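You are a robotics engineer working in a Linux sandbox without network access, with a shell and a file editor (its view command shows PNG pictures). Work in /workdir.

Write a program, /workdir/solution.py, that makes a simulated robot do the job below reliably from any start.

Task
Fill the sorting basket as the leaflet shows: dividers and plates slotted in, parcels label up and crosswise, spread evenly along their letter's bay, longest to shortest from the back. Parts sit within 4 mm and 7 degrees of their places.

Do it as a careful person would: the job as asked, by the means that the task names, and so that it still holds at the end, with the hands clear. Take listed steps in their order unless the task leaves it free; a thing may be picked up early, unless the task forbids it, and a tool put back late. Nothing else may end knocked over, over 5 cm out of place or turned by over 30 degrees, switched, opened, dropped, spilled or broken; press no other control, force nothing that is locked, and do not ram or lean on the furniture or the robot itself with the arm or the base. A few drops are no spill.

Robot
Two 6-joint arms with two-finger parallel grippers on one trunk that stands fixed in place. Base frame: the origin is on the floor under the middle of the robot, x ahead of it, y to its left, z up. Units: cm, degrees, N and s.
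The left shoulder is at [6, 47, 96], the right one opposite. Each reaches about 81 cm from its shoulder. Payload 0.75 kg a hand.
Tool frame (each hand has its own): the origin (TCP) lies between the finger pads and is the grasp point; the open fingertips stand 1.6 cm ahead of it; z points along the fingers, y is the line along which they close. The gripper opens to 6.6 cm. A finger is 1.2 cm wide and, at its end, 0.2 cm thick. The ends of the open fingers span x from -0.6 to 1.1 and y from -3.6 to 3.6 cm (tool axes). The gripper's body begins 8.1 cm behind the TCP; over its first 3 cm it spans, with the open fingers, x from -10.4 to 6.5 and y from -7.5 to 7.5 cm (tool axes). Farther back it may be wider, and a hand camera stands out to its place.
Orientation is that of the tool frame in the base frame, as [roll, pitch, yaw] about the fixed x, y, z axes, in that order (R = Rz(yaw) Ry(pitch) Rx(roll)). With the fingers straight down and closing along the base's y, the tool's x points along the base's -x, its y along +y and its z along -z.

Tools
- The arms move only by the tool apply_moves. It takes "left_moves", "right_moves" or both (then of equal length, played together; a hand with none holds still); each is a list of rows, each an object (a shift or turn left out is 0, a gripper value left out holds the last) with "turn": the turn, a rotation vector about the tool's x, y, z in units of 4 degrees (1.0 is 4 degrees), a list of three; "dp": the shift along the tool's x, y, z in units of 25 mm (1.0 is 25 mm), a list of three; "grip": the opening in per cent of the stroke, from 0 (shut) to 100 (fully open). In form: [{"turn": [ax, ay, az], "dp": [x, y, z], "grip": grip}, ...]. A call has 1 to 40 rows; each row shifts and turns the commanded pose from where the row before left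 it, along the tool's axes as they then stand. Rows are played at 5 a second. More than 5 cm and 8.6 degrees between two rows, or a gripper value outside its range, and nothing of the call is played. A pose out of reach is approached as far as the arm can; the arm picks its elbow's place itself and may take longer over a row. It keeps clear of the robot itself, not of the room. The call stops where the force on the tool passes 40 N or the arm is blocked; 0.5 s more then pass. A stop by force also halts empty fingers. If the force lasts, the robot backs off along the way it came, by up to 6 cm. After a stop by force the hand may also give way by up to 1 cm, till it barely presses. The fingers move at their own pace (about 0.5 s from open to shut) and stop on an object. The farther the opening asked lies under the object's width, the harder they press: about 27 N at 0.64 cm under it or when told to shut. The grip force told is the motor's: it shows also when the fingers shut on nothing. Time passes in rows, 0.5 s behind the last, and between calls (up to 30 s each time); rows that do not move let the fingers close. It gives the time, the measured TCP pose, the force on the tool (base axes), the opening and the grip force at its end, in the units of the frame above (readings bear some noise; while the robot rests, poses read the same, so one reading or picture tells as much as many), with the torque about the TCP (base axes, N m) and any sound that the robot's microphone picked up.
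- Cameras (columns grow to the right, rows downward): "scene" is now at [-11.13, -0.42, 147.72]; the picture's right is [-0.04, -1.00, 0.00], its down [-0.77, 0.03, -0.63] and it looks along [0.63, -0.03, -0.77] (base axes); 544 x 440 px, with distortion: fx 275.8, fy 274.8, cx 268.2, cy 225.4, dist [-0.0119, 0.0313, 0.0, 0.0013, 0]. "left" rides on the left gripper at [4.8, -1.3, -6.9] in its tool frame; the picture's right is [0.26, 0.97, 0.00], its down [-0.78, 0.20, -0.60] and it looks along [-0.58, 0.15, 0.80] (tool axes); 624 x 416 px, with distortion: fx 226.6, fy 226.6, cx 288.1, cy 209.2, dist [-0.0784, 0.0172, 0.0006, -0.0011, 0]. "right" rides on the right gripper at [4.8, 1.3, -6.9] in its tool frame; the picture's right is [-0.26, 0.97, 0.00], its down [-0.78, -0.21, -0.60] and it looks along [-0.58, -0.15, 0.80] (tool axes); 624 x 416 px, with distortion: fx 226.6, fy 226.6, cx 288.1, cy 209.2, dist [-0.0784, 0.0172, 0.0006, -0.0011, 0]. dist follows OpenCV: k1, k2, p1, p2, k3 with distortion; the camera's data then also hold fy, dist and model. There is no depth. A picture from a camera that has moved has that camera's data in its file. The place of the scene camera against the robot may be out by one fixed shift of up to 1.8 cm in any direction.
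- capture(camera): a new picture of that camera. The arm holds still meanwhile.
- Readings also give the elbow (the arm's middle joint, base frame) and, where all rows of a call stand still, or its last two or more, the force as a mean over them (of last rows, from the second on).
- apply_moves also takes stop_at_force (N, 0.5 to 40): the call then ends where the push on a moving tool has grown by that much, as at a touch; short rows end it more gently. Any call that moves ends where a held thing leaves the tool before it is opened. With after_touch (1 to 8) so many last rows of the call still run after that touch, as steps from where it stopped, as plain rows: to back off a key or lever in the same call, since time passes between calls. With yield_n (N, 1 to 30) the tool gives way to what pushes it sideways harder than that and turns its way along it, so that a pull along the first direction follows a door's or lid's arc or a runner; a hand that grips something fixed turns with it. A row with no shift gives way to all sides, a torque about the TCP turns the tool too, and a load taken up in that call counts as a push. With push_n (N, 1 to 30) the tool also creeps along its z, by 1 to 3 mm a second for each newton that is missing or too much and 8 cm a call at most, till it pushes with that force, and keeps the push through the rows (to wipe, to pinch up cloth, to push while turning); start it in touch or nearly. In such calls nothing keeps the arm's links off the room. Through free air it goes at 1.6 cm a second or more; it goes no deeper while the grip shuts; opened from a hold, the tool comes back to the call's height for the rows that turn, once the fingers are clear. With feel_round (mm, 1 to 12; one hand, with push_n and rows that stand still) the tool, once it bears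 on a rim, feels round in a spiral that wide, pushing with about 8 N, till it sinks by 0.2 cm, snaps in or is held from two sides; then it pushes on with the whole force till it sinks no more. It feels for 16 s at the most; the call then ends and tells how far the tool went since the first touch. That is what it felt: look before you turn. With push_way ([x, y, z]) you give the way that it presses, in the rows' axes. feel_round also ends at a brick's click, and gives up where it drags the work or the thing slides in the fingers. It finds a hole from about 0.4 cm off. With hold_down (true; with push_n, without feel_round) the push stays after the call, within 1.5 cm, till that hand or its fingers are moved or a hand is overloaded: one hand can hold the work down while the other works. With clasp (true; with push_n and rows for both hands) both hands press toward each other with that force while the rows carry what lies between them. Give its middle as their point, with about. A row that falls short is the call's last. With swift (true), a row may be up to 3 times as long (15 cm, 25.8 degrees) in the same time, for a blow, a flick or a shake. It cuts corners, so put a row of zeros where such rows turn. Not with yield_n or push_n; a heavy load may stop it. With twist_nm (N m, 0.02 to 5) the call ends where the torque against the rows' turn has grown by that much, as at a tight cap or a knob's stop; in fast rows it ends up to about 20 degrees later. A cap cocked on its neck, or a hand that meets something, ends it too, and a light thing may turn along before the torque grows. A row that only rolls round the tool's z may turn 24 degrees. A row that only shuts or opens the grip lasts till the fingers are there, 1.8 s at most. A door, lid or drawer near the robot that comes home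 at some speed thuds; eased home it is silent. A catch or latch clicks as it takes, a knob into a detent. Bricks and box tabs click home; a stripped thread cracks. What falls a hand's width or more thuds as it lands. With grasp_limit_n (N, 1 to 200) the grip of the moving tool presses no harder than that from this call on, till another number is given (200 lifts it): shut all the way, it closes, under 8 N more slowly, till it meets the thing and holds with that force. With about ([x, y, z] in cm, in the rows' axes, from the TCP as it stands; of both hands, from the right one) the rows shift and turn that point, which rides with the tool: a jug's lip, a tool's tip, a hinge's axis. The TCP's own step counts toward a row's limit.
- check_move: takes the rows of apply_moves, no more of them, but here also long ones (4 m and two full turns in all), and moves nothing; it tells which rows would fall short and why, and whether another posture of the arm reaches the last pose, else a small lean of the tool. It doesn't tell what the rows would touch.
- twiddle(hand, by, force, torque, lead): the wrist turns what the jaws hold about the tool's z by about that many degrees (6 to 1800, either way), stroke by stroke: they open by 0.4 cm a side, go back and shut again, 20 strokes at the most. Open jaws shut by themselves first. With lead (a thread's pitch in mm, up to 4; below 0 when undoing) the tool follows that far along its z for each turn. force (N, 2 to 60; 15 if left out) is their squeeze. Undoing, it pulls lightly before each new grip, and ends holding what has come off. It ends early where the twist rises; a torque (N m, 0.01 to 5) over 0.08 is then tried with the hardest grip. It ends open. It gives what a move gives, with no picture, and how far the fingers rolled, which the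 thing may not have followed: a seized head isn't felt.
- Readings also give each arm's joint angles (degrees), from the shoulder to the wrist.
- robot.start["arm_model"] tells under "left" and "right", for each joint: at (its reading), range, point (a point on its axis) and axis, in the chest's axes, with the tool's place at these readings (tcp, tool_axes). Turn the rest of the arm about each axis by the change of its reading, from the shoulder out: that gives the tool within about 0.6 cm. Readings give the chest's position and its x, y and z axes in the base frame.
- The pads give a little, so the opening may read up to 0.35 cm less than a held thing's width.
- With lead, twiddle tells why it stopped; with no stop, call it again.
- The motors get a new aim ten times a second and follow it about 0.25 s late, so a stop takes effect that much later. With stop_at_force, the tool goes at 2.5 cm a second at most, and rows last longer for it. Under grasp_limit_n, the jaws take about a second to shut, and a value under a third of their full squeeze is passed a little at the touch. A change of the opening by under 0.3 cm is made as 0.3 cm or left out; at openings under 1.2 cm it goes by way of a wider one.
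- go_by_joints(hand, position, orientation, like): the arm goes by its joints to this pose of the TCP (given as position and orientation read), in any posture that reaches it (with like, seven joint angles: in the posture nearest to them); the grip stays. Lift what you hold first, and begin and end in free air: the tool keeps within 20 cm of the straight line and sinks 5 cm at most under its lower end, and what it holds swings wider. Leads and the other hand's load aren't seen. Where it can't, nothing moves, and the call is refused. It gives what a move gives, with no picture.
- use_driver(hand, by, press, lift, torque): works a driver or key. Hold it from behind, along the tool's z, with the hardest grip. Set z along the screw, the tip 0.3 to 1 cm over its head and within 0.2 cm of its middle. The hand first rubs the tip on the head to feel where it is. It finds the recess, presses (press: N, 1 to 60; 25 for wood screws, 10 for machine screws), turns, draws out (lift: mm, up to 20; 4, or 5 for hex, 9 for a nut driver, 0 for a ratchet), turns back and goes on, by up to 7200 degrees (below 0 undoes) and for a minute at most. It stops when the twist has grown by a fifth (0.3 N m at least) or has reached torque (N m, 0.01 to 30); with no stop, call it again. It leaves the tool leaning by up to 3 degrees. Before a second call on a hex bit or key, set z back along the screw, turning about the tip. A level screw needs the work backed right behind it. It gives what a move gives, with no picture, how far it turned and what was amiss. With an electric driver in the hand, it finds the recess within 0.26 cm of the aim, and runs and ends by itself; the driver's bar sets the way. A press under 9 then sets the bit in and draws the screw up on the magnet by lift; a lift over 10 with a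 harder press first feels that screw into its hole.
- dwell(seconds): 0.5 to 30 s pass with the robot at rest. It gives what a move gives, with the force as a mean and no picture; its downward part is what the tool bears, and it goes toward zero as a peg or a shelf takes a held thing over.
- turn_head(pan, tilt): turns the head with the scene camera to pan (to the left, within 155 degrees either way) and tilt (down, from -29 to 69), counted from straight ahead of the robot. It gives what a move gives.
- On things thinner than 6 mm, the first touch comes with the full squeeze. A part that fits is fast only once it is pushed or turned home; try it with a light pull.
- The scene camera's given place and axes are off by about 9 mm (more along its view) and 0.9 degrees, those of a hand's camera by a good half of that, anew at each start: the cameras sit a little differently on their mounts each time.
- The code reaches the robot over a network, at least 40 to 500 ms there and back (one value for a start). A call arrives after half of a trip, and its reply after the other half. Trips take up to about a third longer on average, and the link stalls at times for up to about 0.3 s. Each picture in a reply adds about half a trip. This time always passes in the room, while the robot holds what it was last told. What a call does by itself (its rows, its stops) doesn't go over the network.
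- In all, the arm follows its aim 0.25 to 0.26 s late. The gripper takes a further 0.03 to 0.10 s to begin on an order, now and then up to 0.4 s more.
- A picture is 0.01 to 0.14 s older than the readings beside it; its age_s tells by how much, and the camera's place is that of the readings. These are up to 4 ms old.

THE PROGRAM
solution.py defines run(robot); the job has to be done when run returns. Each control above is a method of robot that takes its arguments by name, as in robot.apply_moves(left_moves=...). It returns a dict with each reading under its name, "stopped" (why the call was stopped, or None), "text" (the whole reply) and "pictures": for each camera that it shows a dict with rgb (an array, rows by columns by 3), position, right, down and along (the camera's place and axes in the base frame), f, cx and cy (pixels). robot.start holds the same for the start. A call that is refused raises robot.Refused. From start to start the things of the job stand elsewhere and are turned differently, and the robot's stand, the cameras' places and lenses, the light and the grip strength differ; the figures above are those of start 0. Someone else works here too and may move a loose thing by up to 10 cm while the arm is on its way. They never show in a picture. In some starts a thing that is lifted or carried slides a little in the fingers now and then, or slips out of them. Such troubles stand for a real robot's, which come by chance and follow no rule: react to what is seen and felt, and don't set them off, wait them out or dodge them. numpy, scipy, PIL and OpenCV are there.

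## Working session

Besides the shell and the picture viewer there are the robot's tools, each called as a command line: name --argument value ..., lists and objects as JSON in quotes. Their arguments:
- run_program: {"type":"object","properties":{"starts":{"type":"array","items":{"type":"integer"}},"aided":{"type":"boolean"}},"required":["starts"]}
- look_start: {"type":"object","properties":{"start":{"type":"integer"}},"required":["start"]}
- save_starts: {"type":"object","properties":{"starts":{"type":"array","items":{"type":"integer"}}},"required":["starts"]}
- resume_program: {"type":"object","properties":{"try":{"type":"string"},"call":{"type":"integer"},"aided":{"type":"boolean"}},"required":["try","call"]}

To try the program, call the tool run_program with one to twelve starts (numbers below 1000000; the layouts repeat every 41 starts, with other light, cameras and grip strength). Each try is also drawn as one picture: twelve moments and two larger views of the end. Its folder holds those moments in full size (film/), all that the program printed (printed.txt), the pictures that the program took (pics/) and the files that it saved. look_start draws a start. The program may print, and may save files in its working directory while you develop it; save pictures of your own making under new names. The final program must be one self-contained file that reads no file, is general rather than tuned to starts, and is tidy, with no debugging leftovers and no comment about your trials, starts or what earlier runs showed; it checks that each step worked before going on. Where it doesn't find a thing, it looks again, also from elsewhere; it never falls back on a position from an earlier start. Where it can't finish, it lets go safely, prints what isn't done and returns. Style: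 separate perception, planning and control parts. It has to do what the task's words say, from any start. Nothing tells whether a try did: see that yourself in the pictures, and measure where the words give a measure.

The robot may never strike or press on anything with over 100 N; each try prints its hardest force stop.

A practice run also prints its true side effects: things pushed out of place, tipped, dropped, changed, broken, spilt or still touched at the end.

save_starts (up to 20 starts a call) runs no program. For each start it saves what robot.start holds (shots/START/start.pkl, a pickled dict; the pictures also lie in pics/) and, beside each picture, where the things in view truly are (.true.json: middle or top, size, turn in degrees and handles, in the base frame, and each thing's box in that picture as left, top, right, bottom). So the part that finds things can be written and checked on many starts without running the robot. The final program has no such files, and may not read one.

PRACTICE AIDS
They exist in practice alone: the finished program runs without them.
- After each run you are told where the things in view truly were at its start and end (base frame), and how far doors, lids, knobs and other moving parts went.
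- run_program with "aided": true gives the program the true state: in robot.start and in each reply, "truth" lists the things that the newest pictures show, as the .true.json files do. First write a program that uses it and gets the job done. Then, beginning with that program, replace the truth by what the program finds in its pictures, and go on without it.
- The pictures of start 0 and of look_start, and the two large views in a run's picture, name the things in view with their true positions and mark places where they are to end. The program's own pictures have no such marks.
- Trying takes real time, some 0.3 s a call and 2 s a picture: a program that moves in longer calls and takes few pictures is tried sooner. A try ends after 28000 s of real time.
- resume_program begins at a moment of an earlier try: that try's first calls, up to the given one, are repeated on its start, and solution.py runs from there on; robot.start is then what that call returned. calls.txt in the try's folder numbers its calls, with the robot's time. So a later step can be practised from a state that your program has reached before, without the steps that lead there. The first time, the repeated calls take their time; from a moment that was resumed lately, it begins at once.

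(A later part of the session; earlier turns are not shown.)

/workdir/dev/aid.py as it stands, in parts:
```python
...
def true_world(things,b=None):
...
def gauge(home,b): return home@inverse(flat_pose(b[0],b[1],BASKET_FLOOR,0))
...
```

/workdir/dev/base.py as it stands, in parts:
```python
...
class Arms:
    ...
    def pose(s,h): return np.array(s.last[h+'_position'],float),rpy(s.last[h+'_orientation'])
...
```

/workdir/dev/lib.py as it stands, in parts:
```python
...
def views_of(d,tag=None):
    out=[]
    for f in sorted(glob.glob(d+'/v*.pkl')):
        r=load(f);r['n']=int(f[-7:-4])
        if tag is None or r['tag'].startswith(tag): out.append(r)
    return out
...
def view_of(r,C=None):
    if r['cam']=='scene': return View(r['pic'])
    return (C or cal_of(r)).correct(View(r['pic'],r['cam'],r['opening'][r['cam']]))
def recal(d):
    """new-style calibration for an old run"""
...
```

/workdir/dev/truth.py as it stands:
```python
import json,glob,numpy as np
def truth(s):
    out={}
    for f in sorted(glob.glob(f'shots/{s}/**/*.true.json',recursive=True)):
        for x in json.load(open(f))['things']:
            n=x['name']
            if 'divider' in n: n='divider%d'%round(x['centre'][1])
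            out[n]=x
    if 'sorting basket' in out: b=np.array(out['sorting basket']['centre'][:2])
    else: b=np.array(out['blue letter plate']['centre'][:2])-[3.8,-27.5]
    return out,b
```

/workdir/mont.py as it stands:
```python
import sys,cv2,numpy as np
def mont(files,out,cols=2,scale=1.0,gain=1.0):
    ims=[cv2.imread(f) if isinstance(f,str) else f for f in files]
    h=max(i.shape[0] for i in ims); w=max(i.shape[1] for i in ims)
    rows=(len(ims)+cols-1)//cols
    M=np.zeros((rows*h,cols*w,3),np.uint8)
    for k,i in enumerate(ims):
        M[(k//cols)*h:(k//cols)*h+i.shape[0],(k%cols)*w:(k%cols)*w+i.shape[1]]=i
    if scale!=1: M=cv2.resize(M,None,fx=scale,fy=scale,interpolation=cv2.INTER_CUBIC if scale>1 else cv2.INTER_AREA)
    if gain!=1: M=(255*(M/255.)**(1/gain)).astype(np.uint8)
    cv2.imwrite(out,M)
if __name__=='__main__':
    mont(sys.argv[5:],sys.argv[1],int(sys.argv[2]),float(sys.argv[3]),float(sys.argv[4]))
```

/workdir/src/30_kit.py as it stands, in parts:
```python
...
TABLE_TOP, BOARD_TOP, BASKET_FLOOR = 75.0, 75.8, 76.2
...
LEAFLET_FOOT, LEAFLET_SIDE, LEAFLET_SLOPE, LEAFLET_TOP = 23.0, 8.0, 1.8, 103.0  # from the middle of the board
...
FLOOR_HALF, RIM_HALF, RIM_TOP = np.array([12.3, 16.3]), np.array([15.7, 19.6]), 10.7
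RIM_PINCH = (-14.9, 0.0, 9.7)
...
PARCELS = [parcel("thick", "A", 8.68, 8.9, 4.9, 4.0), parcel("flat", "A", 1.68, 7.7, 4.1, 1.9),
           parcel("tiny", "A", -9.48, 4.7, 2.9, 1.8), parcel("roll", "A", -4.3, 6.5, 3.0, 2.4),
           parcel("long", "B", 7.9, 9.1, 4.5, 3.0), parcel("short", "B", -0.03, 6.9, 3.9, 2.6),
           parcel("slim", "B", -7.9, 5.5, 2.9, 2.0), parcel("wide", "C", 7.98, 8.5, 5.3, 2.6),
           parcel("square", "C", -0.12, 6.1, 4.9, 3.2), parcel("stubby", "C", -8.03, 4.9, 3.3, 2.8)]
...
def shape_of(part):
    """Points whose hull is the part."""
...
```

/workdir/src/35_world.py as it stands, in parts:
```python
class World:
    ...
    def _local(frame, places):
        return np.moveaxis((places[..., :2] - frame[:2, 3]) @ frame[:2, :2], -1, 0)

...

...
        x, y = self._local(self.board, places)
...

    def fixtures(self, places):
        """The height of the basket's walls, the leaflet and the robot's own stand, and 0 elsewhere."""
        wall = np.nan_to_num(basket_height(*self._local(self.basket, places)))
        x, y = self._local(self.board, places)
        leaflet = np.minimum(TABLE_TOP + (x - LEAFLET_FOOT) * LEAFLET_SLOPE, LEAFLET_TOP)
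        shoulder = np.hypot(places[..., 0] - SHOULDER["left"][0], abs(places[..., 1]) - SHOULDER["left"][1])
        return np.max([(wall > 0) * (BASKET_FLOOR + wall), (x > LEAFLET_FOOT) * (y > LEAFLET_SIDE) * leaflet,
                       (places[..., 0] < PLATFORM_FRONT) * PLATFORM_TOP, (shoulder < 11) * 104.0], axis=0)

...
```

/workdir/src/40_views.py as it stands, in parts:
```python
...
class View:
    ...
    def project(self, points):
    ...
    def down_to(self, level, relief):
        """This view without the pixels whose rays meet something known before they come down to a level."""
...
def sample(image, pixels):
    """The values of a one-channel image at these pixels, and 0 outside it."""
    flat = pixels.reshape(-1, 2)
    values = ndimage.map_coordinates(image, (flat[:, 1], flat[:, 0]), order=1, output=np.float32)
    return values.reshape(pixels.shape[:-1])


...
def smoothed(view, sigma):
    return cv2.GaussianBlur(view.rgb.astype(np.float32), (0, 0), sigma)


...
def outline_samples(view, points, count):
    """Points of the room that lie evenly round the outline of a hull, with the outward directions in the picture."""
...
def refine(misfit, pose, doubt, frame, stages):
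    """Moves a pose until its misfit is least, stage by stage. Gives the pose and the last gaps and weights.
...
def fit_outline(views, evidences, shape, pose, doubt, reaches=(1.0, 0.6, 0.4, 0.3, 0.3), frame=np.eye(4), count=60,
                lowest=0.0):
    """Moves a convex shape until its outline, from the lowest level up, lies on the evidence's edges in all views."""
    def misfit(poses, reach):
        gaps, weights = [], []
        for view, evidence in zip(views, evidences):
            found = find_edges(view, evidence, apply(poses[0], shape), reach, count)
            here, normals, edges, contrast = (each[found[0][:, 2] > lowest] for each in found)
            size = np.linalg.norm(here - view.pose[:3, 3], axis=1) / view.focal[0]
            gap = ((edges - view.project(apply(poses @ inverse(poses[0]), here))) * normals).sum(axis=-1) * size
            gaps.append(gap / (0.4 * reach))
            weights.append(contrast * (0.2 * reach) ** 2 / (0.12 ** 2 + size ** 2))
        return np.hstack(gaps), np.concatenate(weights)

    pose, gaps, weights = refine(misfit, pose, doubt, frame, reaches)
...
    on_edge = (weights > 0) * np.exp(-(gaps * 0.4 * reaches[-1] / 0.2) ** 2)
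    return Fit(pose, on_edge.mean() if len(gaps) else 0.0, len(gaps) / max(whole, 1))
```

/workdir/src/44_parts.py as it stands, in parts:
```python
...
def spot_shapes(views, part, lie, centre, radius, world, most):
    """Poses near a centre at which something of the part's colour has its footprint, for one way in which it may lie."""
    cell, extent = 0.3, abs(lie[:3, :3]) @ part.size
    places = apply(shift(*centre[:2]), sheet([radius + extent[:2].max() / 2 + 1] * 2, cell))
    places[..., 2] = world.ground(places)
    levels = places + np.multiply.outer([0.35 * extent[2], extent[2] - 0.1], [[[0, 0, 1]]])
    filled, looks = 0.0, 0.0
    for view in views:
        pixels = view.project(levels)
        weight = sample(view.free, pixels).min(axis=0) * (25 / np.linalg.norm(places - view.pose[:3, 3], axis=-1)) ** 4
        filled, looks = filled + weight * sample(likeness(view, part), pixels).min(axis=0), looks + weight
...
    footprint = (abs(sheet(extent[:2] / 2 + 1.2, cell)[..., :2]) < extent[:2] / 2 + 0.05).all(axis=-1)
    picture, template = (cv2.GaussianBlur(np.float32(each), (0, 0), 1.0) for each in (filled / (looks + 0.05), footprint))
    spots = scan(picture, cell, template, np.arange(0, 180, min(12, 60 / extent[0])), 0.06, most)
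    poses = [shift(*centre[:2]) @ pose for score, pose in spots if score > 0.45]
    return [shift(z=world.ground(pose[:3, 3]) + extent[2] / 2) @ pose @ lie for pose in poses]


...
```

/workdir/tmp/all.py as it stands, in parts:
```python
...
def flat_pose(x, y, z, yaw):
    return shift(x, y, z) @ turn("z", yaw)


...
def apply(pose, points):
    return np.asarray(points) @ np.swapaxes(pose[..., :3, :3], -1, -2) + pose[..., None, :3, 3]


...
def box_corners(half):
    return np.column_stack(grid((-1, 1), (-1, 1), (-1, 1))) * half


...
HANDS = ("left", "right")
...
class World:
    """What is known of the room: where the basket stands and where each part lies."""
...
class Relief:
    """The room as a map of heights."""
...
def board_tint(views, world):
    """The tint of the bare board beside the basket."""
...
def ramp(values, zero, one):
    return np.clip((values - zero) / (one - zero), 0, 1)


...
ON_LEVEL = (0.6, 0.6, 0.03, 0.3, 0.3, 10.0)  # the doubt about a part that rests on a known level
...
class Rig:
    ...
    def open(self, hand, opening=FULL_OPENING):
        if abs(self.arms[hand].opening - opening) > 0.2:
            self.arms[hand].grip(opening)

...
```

View /workdir/tmp/m.png

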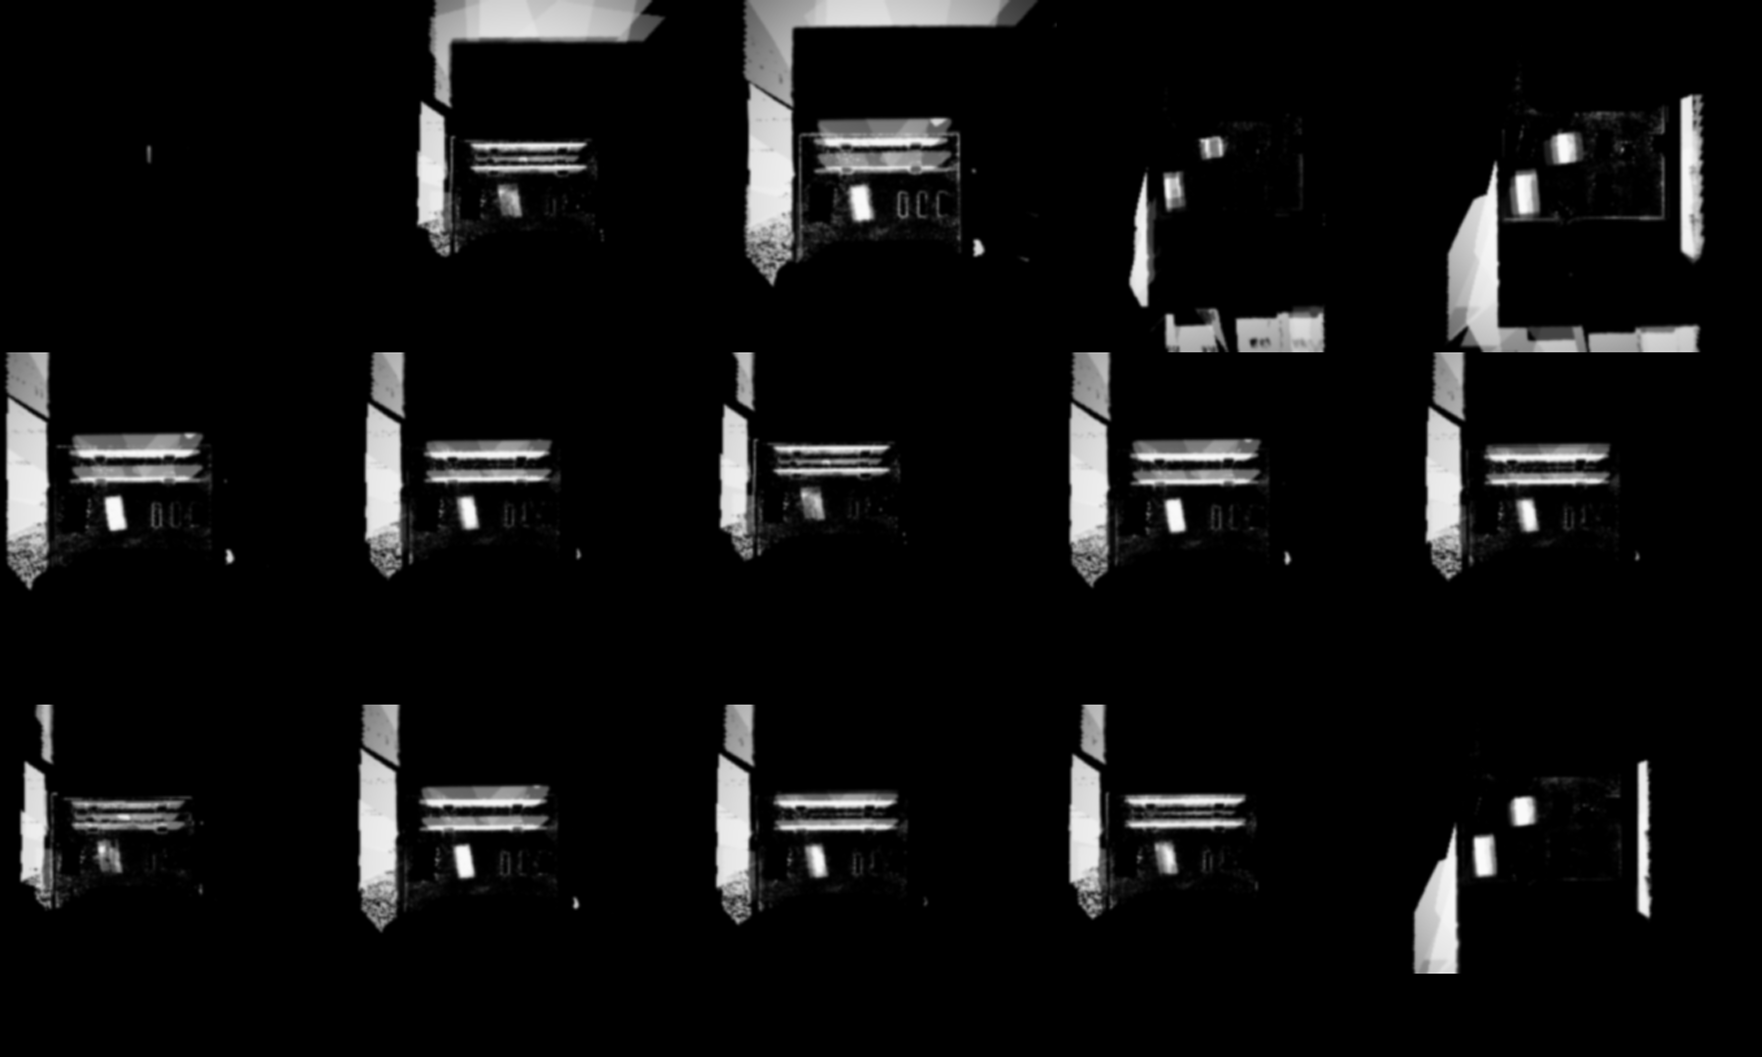

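```bash
cd /workdir && python3 - <<'E'
s=open('src/44_parts.py').read()
s=s.replace('''    footprint = (abs(''','''    filled = filled * world.on_table(places)
    footprint = (abs(''').replace("    MAPS.append(picture)\n","")
open('src/44_parts.py','w').write(s)
s=open('src/35_world.py').read()
s=s.replace('''    def fixtures(self''','''    def on_table(self, places):
        x, y = self._local(self.board, places)
        return (x > TABLE_FRONT) & (abs(y) < TABLE_SIDE) & ((x < LEAFLET_FOOT) | (y < LEAFLET_SIDE))

    def fixtures(self''')
open('src/35_world.py','w').write(s)
s=open('src/30_kit.py').read()
s=s.replace('''FLOOR_HALF, RIM_HALF''','''TABLE_FRONT, TABLE_SIDE = -20.5, 58.0  # from the middle of the board
FLOOR_HALF, RIM_HALF''',1)
open('src/30_kit.py','w').write(s)
s=open('src/40_views.py').read()
s=s.replace('''    pose, gaps, weights = refine(misfit, pose, doubt, frame, reaches)
''','''    pose, gaps, weights = refine(misfit, pose, doubt, frame, reaches)
    whole = sum((outline_samples(view, apply(pose, shape), count)[0][:, 2] > lowest).sum() for view in views)
''').replace("len(gaps) / (count * len(views)))","len(gaps) / max(whole, 1))")
open('src/40_views.py','w').write(s)
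E
sed -i '$ d' tmp/l.py; sed -i 's/fit.score>.45 and/fit.score>.2 and/' tmp/l.py; python3 tmp/l.py 9 v
```

```text
      plate A 0 on plate A 0.1 score 0.72 seen 1.00
      plate B 0 on plate B 0.2 score 0.86 seen 1.00
      plate C 0 on plate C 0.1 score 0.88 seen 0.94
      left divider 0 on left divider 0.1 score 0.60 seen 0.50
      left divider 0 on right divider 0.2 score 0.89 seen 0.58
      right divider 0 on left divider 0.1 score 0.60 seen 0.50
      right divider 0 on right divider 0.2 score 0.89 seen 0.58
      right divider 1 on right divider 2.6 score 0.42 seen 0.37
      flat parcel 0 on flat parcel 0.2 score 0.45 seen 0.96
      long parcel 0 on flat parcel 0.8 score 0.28 seen 0.94
      long parcel 1 on flat parcel 0.4 score 0.24 seen 0.94
      square parcel 1 on flat parcel 0.5 score 0.26 seen 0.93
      flat parcel 0 on long parcel 0.3 score 0.30 seen 1.00
      flat parcel 0 on square parcel 0.8 score 0.26 seen 0.93
      flat parcel 1 on thick parcel 21.1 score 0.76 seen 0.37
      flat parcel 1 on stubby parcel 9.2 score 0.77 seen 0.22
      flat parcel 2 on square parcel 0.9 score 0.26 seen 0.82
      long parcel 0 on long parcel 0.1 score 0.66 seen 0.97
      long parcel 1 on long parcel 0.5 score 0.25 seen 0.99
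      long parcel 2 on square parcel 0.9 score 0.23 seen 0.66
      long parcel 2 on long parcel 1.0 score 0.26 seen 0.92
      square parcel 0 on square parcel 0.1 score 0.63 seen 0.88
      square parcel 0 on long parcel 1.0 score 0.31 seen 0.99
      square parcel 1 on square parcel 0.6 score 0.27 seen 0.87
      square parcel 1 on long parcel 1.0 score 0.32 seen 1.00
      square parcel 2 on square parcel 0.4 score 0.24 seen 0.90
      square parcel 2 on long parcel 1.4 score 0.22 seen 0.97
9 13 19 s
  left di [0.09 0.16] -0;  right d [-0.06 -0.09] -0;  plate A [-0.08  0.05] -0;  plate B [-0.21  0.01] -1;  plate C [-0.1   0.04] -1;  thick p [ 0.09 -0.09] 2;  MISSING flat parcel
  tiny pa [ 0.03 -0.05] -1;  roll pa [ 0.04 -0.05] -0;  long pa [ 0.04 -0.05] -0;  short p [ 0.04 -0.02] -1;  slim pa [-0.   -0.07] 0;  wide pa [0.05 0.  ] 2;  square  [ 0.08 -0.03] 1;  stubby  [ 0.04 -0.07] -1;
```

```bash
cd /workdir && cat > tmp/n.py <<'E'
exec(open('/workdir/dev/lib.py').read())
cases=[]
for s in (0,4,9,12):
    d='runs/014_start%d'%s;C,B=recal(d);T,b=truth(s);G=gauge(B,b)
    w=World(B);w.poses={p:G@q for p,q in true_world(T.values(),b).poses.items()}
    V=[view_of(r,C) for r in views_of(d,'survey')]
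    for h in HANDS:
        vs=[v for v in V if v.hand==h];tint=board_tint(vs,w)
        for v in vs: v.board_tint=tint
    for p in PARCELS:
        if p not in w.poses: continue
        rel=Relief(w,p);P=w.poses[p]
        vs=[v for v in V if np.linalg.norm(v.pose[:3,3]-P[:3,3])<28 and sample(v.free,v.project(apply(P,box_corners(p.size/2)))).min()>.9][:2]
        for v in vs: cases.append((p,v.down_to(BOARD_TOP+.7,rel),P))
def test(name,sig,dk,lo,hi):
    R={}
    for p,v,P in cases:
        r,g,b=cv2.split(np.log(smoothed(v,sig)+4));green,warm,bright=g-(r+b)/2-v.board_tint[0],r-b-v.board_tint[1],(r+g+b)/3-v.board_tint[2]
        e=(ramp(warm,.36,.2)*ramp(warm,-.35,-.2)*ramp(green,-.22,-.12)*ramp(green-.15*warm.clip(0)+dk*bright.clip(-.8,0),lo,hi)).astype(np.float32)
        f=fit_outline([v],[e],shape_of(p),P@flat_pose(.3,-.3,0,4),ON_LEVEL,reaches=(.9,.6,.45,.45,.45))
        R.setdefault(p.name[:4],[]).append((f.score,np.linalg.norm((f.pose-P)[:2,3])))
    print(name,' '.join('%s %.2f/%.2f e%.2f'%(k,np.mean(v,0)[0],np.min(v,0)[0],np.mean(v,0)[1]) for k,v in R.items() if k in ('flat','long','squa','wide','thic','shor')))
for a in [(.9,0,-.006,-.032),(1.4,0,-.004,-.028),(.9,.02,-.008,-.036),(1.3,.02,-.006,-.034),(1.3,.035,-.006,-.036),(1.3,.02,0,-.036),(1.8,.02,0,-.036)]: test(str(a).ljust(28),*a)
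E
python3 tmp/n.py
```

```text
(0.9, 0, -0.006, -0.032)     thic 0.66/0.53 e0.18 flat 0.52/0.50 e0.26 long 0.80/0.69 e0.16 wide 0.58/0.49 e0.14 shor 0.66/0.40 e0.14 squa 0.62/0.52 e0.22
(1.4, 0, -0.004, -0.028)     thic 0.66/0.59 e0.19 flat 0.54/0.50 e0.28 long 0.85/0.74 e0.19 wide 0.56/0.47 e0.15 shor 0.65/0.37 e0.17 squa 0.65/0.54 e0.23
(0.9, 0.02, -0.008, -0.036)  thic 0.65/0.53 e0.19 flat 0.54/0.53 e0.24 long 0.80/0.70 e0.18 wide 0.59/0.54 e0.13 shor 0.66/0.43 e0.15 squa 0.67/0.54 e0.18
(1.3, 0.02, -0.006, -0.034)  thic 0.66/0.57 e0.19 flat 0.57/0.55 e0.24 long 0.82/0.71 e0.18 wide 0.57/0.50 e0.13 shor 0.64/0.42 e0.17 squa 0.68/0.54 e0.19
(1.3, 0.035, -0.006, -0.036) thic 0.66/0.58 e0.19 flat 0.55/0.52 e0.21 long 0.77/0.66 e0.17 wide 0.53/0.44 e0.13 shor 0.57/0.42 e0.15 squa 0.66/0.55 e0.15
(1.3, 0.02, 0, -0.036)       thic 0.66/0.58 e0.18 flat 0.54/0.54 e0.25 long 0.82/0.71 e0.17 wide 0.53/0.44 e0.13 shor 0.60/0.43 e0.18 squa 0.67/0.55 e0.18
(1.8, 0.02, 0, -0.036)       thic 0.65/0.55 e0.18 flat 0.56/0.56 e0.27 long 0.81/0.72 e0.18 wide 0.52/0.42 e0.14 shor 0.58/0.45 e0.19 squa 0.67/0.53 e0.18
```

```bash
cd /workdir && wc -l src/*.py dev/*.py && cat src/10_geometry.py src/20_robot.py
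```

```text
   123 src/10_geometry.py
   147 src/20_robot.py
   111 src/30_kit.py
    80 src/35_world.py
   174 src/40_views.py
   207 src/42_basket.py
   203 src/44_parts.py
    75 src/50_routes.py
   308 src/52_grips.py
   141 src/60_arm.py
   164 src/62_rig.py
   146 src/64_handling.py
    60 dev/aid.py
    83 dev/base.py
    20 dev/carve.py
    21 dev/crop.py
    19 dev/e1.py
    22 dev/e2.py
    45 dev/e3.py
    16 dev/e4.py
    21 dev/e5.py
     8 dev/e6.py
    19 dev/e7.py
    29 dev/e8.py
    29 dev/e9.py
    22 dev/fake.py
    19 dev/fric.py
    31 dev/geo.py
    32 dev/harness.py
    29 dev/kfit.py
    27 dev/kfit2.py
    21 dev/kfit3.py
    18 dev/kin0.py
    38 dev/lat0.py
    37 dev/lat1.py
    25 dev/leaf.py
    17 dev/leaf2.py
    40 dev/leaf3.py
    44 dev/lib.py
    10 dev/plot.py
    15 dev/t1.py
    29 dev/t2.py
    14 dev/t3.py
    11 dev/truth.py
  2750 total
"""Fill the sorting basket as its leaflet shows.

Lengths are in cm and angles in degrees. A pose is a 4 x 4 matrix, and most helpers also take stacks of poses.
The file has five parts: geometry and models, perception, planning, control, and the job itself.
"""
import copy
import functools
import itertools
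from dataclasses import dataclass, field

import cv2
import numpy as np
from scipy import ndimage
from scipy.optimize import least_squares, linear_sum_assignment
from scipy.spatial import cKDTree
from scipy.spatial.transform import Rotation


class Trouble(Exception):
    """A step could not be done as planned."""


# ======================================================================================================================
# Geometry
# ======================================================================================================================

def shift(x=0.0, y=0.0, z=0.0):
    """The pose that only shifts."""
    x, y, z = np.broadcast_arrays(x, y, z)
    out = np.tile(np.eye(4), x.shape + (1, 1))
    out[..., :3, 3] = np.stack([x, y, z], axis=-1)
    return out


def turn(axis, angle):
    """The pose that only turns, about the axis 'x', 'y' or 'z'."""
    angle = np.radians(angle)
    i, j = {"x": (1, 2), "y": (2, 0), "z": (0, 1)}[axis]
    out = np.tile(np.eye(4), np.shape(angle) + (1, 1))
    out[..., i, i] = out[..., j, j] = np.cos(angle)
    out[..., j, i] = np.sin(angle)
    out[..., i, j] = -np.sin(angle)
    return out


def make_pose(rotation, position):
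    out = np.eye(4)
    out[:3, :3], out[:3, 3] = rotation, position
    return out


def flat_pose(x, y, z, yaw):
    return shift(x, y, z) @ turn("z", yaw)


def from_vector(vector):
    """The pose of a shift and a rotation vector."""
    return make_pose(Rotation.from_rotvec(vector[3:], degrees=True).as_matrix(), vector[:3])


def to_vector(pose):
    return np.r_[pose[:3, 3], Rotation.from_matrix(pose[:3, :3]).as_rotvec(degrees=True)]


def inverse(pose):
    out = np.zeros_like(pose)
    out[..., :3, :3] = np.swapaxes(pose[..., :3, :3], -1, -2)
    out[..., :3, 3:] = -out[..., :3, :3] @ pose[..., :3, 3:]
    out[..., 3, 3] = 1
    return out


def apply(pose, points):
    return np.asarray(points) @ np.swapaxes(pose[..., :3, :3], -1, -2) + pose[..., None, :3, 3]


def yaw_of(pose):
    return np.degrees(np.arctan2(pose[..., 1, 0], pose[..., 0, 0]))


def wrap(angle, period=360.0):
    return (angle + period / 2) % period - period / 2


def unit(vector):
    return vector / np.linalg.norm(vector, axis=-1, keepdims=True)


def difference(a, b):
    """How far two poses lie apart, as a length and an angle."""
    vector = to_vector(inverse(a) @ b)
    return np.linalg.norm(vector[:3]), np.linalg.norm(vector[3:])


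def blend(a, b, step=0.5, angle=3.0):
    """Poses along the straight way from a to b, without a."""
    length, swing = difference(a, b)
    count = int(max(length / step, swing / angle)) + 1
    vector = to_vector(inverse(a) @ b)
    return np.array([a @ from_vector(vector * k / count) for k in range(1, count + 1)])


def grid(*axes):
    """All combinations of the values on the axes, as one array for each axis."""
    return [values.ravel() for values in np.meshgrid(*axes, indexing="ij")]


def box_edges(low, high, spacing):
    """Points on the edges of a box."""
    points = np.column_stack(grid(*[np.linspace(a, b, int(np.ceil((b - a) / spacing)) + 1) for a, b in zip(low, high)]))
    return points[(np.isclose(points, low) | np.isclose(points, high)).sum(axis=1) >= 2]


def box_corners(half):
    return np.column_stack(grid((-1, 1), (-1, 1), (-1, 1))) * half


def box_distance(points, low, high):
    """The distance of points from a box, below zero inside it."""
    beyond = np.maximum(low - points, points - high)
    return np.linalg.norm(np.maximum(beyond, 0), axis=-1) + np.minimum(beyond.max(axis=-1), 0)


# ======================================================================================================================
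# Model of the robot
# ======================================================================================================================

HANDS = ("left", "right")
SIDE = {"left": 1, "right": -1}
SHOULDER = {hand: np.array([6.0, 47.0 * SIDE[hand], 96.0]) for hand in HANDS}
ELBOW_OFFSET, UPPER_ARM, FOREARM, WRIST_TO_TCP = 5.96, 30.0, 30.0, 19.98
JOINT_LOW = np.array([-100.0, -95.0, 27.0, -130.0, 12.0, -170.0])
JOINT_HIGH = np.array([100.0, 66.0, 160.0, 130.0, 120.0, 170.0])
JOINT_LEVER = np.array([1.0, 1.0, 0.6, 0.35, 0.35, 0.15])  # cm that the hand moves for one degree, roughly
LINK_MASSES = ((0.8, 1.6, 21.0), (0.79, 0.0, 10.6), (0.32, 0.0, 25.2), (0.41, 0.0, 4.6), (0.7, -2.0, 9.5))  # kg, x, z
PLATFORM_FRONT, PLATFORM_TOP = 20.0, 84.0

FULL_OPENING, FINGERTIP = 6.6, 1.6
# Cross-sections of a finger: z, least x, greatest x, and how far its outside lies beyond half the opening.
FINGER = np.array([(-7.4, -2.6, 2.6, 3.1), (-5.0, -2.6, 2.6, 2.7), (-4.0, -2.3, 2.3, 2.55), (-3.0, -2.1, 2.0, 2.15),
                   (-2.0, -1.8, 1.9, 1.75), (-1.0, -1.3, 1.6, 1.35), (0.0, -0.75, 1.25, 0.85), (1.0, -0.5, 0.85, 0.4),
                   (1.6, -0.35, 0.7, 0.15)])
# The corners of a finger's front end as its camera sees them: x, how far beyond half the opening, z.
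FINGER_END = np.array([(0.8, 0.03, 1.6), (0.8, 0.18, 1.6), (-0.23, 0.03, 1.6),
                       (1.48, 0.45, -2.0), (1.48, 2.0, -2.0), (-1.58, 0.45, -2.0)])


def other(hand):
    return HANDS[1 - HANDS.index(hand)]


def read_tool(reply, hand):
    """The tool pose as the robot reads it."""
    rotation = Rotation.from_euler("xyz", reply[hand + "_orientation"], degrees=True)
    return make_pose(rotation.as_matrix(), reply[hand + "_position"])


def link_frames(hand, joints):
    """The frames of the six links, each with its origin on its joint."""
    q, sign = np.moveaxis(np.asarray(joints, float), -1, 0), -SIDE[hand]
    steps = (shift(*SHOULDER[hand]) @ turn("z", sign * q[0]), turn("y", q[1]),
             shift(ELBOW_OFFSET, 0, UPPER_ARM) @ turn("y", q[2]), shift(z=FOREARM) @ turn("z", sign * q[3]),
             turn("y", q[4]), turn("z", sign * q[5]))
    return list(itertools.accumulate(steps, np.matmul))


def tool_pose(hand, joints):
    return link_frames(hand, joints)[-1] @ shift(z=WRIST_TO_TCP)


def solve_joints(hand, tool, excess=0.001):
    """The joint angles for a tool pose, with the elbow up; not a number where it is out of reach by the excess."""
    wrist = tool[..., :3, 3] - WRIST_TO_TCP * tool[..., :3, 2] - SHOULDER[hand]
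    upper, bend = np.hypot(ELBOW_OFFSET, UPPER_ARM), np.arctan2(ELBOW_OFFSET, UPPER_ARM)
    cosine = ((wrist ** 2).sum(axis=-1) - upper ** 2 - FOREARM ** 2) / (2 * upper * FOREARM)
    elbow = np.arccos(np.where(abs(cosine) < 1 + excess, np.clip(cosine, -1, 1), np.nan))
    waist = np.arctan2(wrist[..., 1], wrist[..., 0])
    shoulder = (np.arctan2(np.hypot(wrist[..., 0], wrist[..., 1]), wrist[..., 2]) - bend
                - np.arctan2(FOREARM * np.sin(elbow), upper + FOREARM * np.cos(elbow)))
    rest = inverse(turn("z", np.degrees(waist)) @ turn("y", np.degrees(shoulder + elbow + bend))) @ tool
    sign = -SIDE[hand]
    return np.degrees(np.stack([sign * waist, shoulder, elbow + bend,
                                sign * np.arctan2(rest[..., 1, 2], rest[..., 0, 2]),
                                np.arccos(np.clip(rest[..., 2, 2], -1, 1)),
                                sign * np.arctan2(rest[..., 2, 1], -rest[..., 2, 0])], axis=-1))


class ArmModel:
    """How an arm truly stands for what it reads, given the errors of its joints, base, gripper and camera mount."""

    DOUBT = np.array([[2.0] * 6, [0.3] * 5 + [0.01], [0.15] * 3 + [0.5] * 3, [0.5, 0.5, 1.0] + [0.5] * 3])

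    def __init__(self, hand, told_mount, errors=np.zeros((4, 6))):
        self.hand, self.told_mount, self.errors = hand, told_mount, errors
        self.base = shift(*SHOULDER[hand]) @ from_vector(errors[1]) @ shift(*-SHOULDER[hand])
        self.gripper, self.mount = from_vector(errors[2]), told_mount @ from_vector(errors[3])

    def tool(self, reading):
        return self.base @ tool_pose(self.hand, reading + self.errors[0]) @ self.gripper

    def joints(self, reading):
        """The joint angles at which a faultless arm has its tool where this one has."""
        return reading + wrap(solve_joints(self.hand, self.tool(reading), np.inf) - reading)

    def reading(self, joints):
        tool = inverse(self.base) @ tool_pose(self.hand, joints) @ inverse(self.gripper)
        return joints + wrap(solve_joints(self.hand, tool, np.inf) - self.errors[0] - joints)


def joint_room(joints):
    """The degrees left to the nearest end of a joint's working range, far below zero for a pose out of reach."""
    return np.nan_to_num(np.minimum(joints - JOINT_LOW, JOINT_HIGH - joints).min(axis=-1), nan=-99.0)


def gravity_moments(hand, joints):
    """The moment of the arm's weight about each joint, in kg cm."""
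    frames, sign = link_frames(hand, joints), -SIDE[hand]
    moments = np.zeros(np.shape(joints))
    for link, (mass, x, z) in enumerate(LINK_MASSES, start=1):
        centre = (frames[link] @ [x, 0, z, 1])[..., :3]
        for joint in range(link + 1):
            axis = frames[joint][..., :3, 1] if joint in (1, 2, 4) else sign * frames[joint][..., :3, 2]
            moments[..., joint] += mass * (np.cross(centre - frames[joint][..., :3, 3], [0, 0, -1]) * axis).sum(-1)
    return moments


def body_boxes(hand):
    """Boxes round the gripper's rail, camera, camera stalk, motor, rear housing and wrist, in the tool frame."""
    near, far = sorted((-0.3 * SIDE[hand], -2.7 * SIDE[hand]))
    return np.array([[(-2.1, -7.7, -9.8), (2.1, 7.7, -7.4)], [(4.2, near, -9.3), (6.4, far, -7.2)],
                     [(1.0, near, -11.0), (5.5, far, -8.6)], [(-6.0, -2.3, -13.7), (1.5, 2.3, -9.0)],
                     [(-11.5, -2.3, -13.7), (-6.0, 2.3, -9.7)], [(-2.8, -2.8, -23.0), (2.8, 2.8, -13.7)]])


def finger_section(z):
    return [np.interp(z, FINGER[:, 0], FINGER[:, k]) for k in (1, 2, 3)]


def finger_points(opening):
    """Points on the edges of both fingers, for one opening or for many."""
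    z = np.r_[np.arange(-7.4, 0, 0.8), np.arange(0, FINGERTIP + 0.1, 0.4)]
    low, high, outside = finger_section(z)
    edges = ((low, 0 * z), (high, 0 * z), (low, outside), (high, outside), ((low + high) / 2, outside))
    points = np.vstack([np.column_stack([x, y, z]) for x, y in edges])
    points = points + np.multiply.outer(opening, [[0, 0.5, 0]])
    return np.concatenate([points, points * [1, -1, 1]], axis=-2)


BODY_POINTS = {hand: np.vstack([box_edges(low, high, 0.8 if high[2] > -13 else 2.0) for low, high in body_boxes(hand)])
               for hand in HANDS}


def gripper_points(hand, opening):
    fingers = finger_points(opening)
    body = np.broadcast_to(BODY_POINTS[hand], fingers.shape[:-2] + BODY_POINTS[hand].shape)
    return np.concatenate([fingers, body], axis=-2)


def gripper_distance(hand, points, narrowest, widest):
    """The distance of points in the tool frame from a gripper whose fingers move between two openings."""
    x, y, z = np.moveaxis(points, -1, 0)
    low, high, outside = finger_section(z)
    beyond = np.stack([np.maximum(low - x, x - high), np.maximum(narrowest / 2 - abs(y), abs(y) - widest / 2 - outside),
                       np.maximum(FINGER[0, 0] - z, z - FINGERTIP)])
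    distance = 0.93 * np.linalg.norm(np.maximum(beyond, 0), axis=0)
    for box in body_boxes(hand):
        distance = np.minimum(distance, box_distance(points, *box))
    return distance
```

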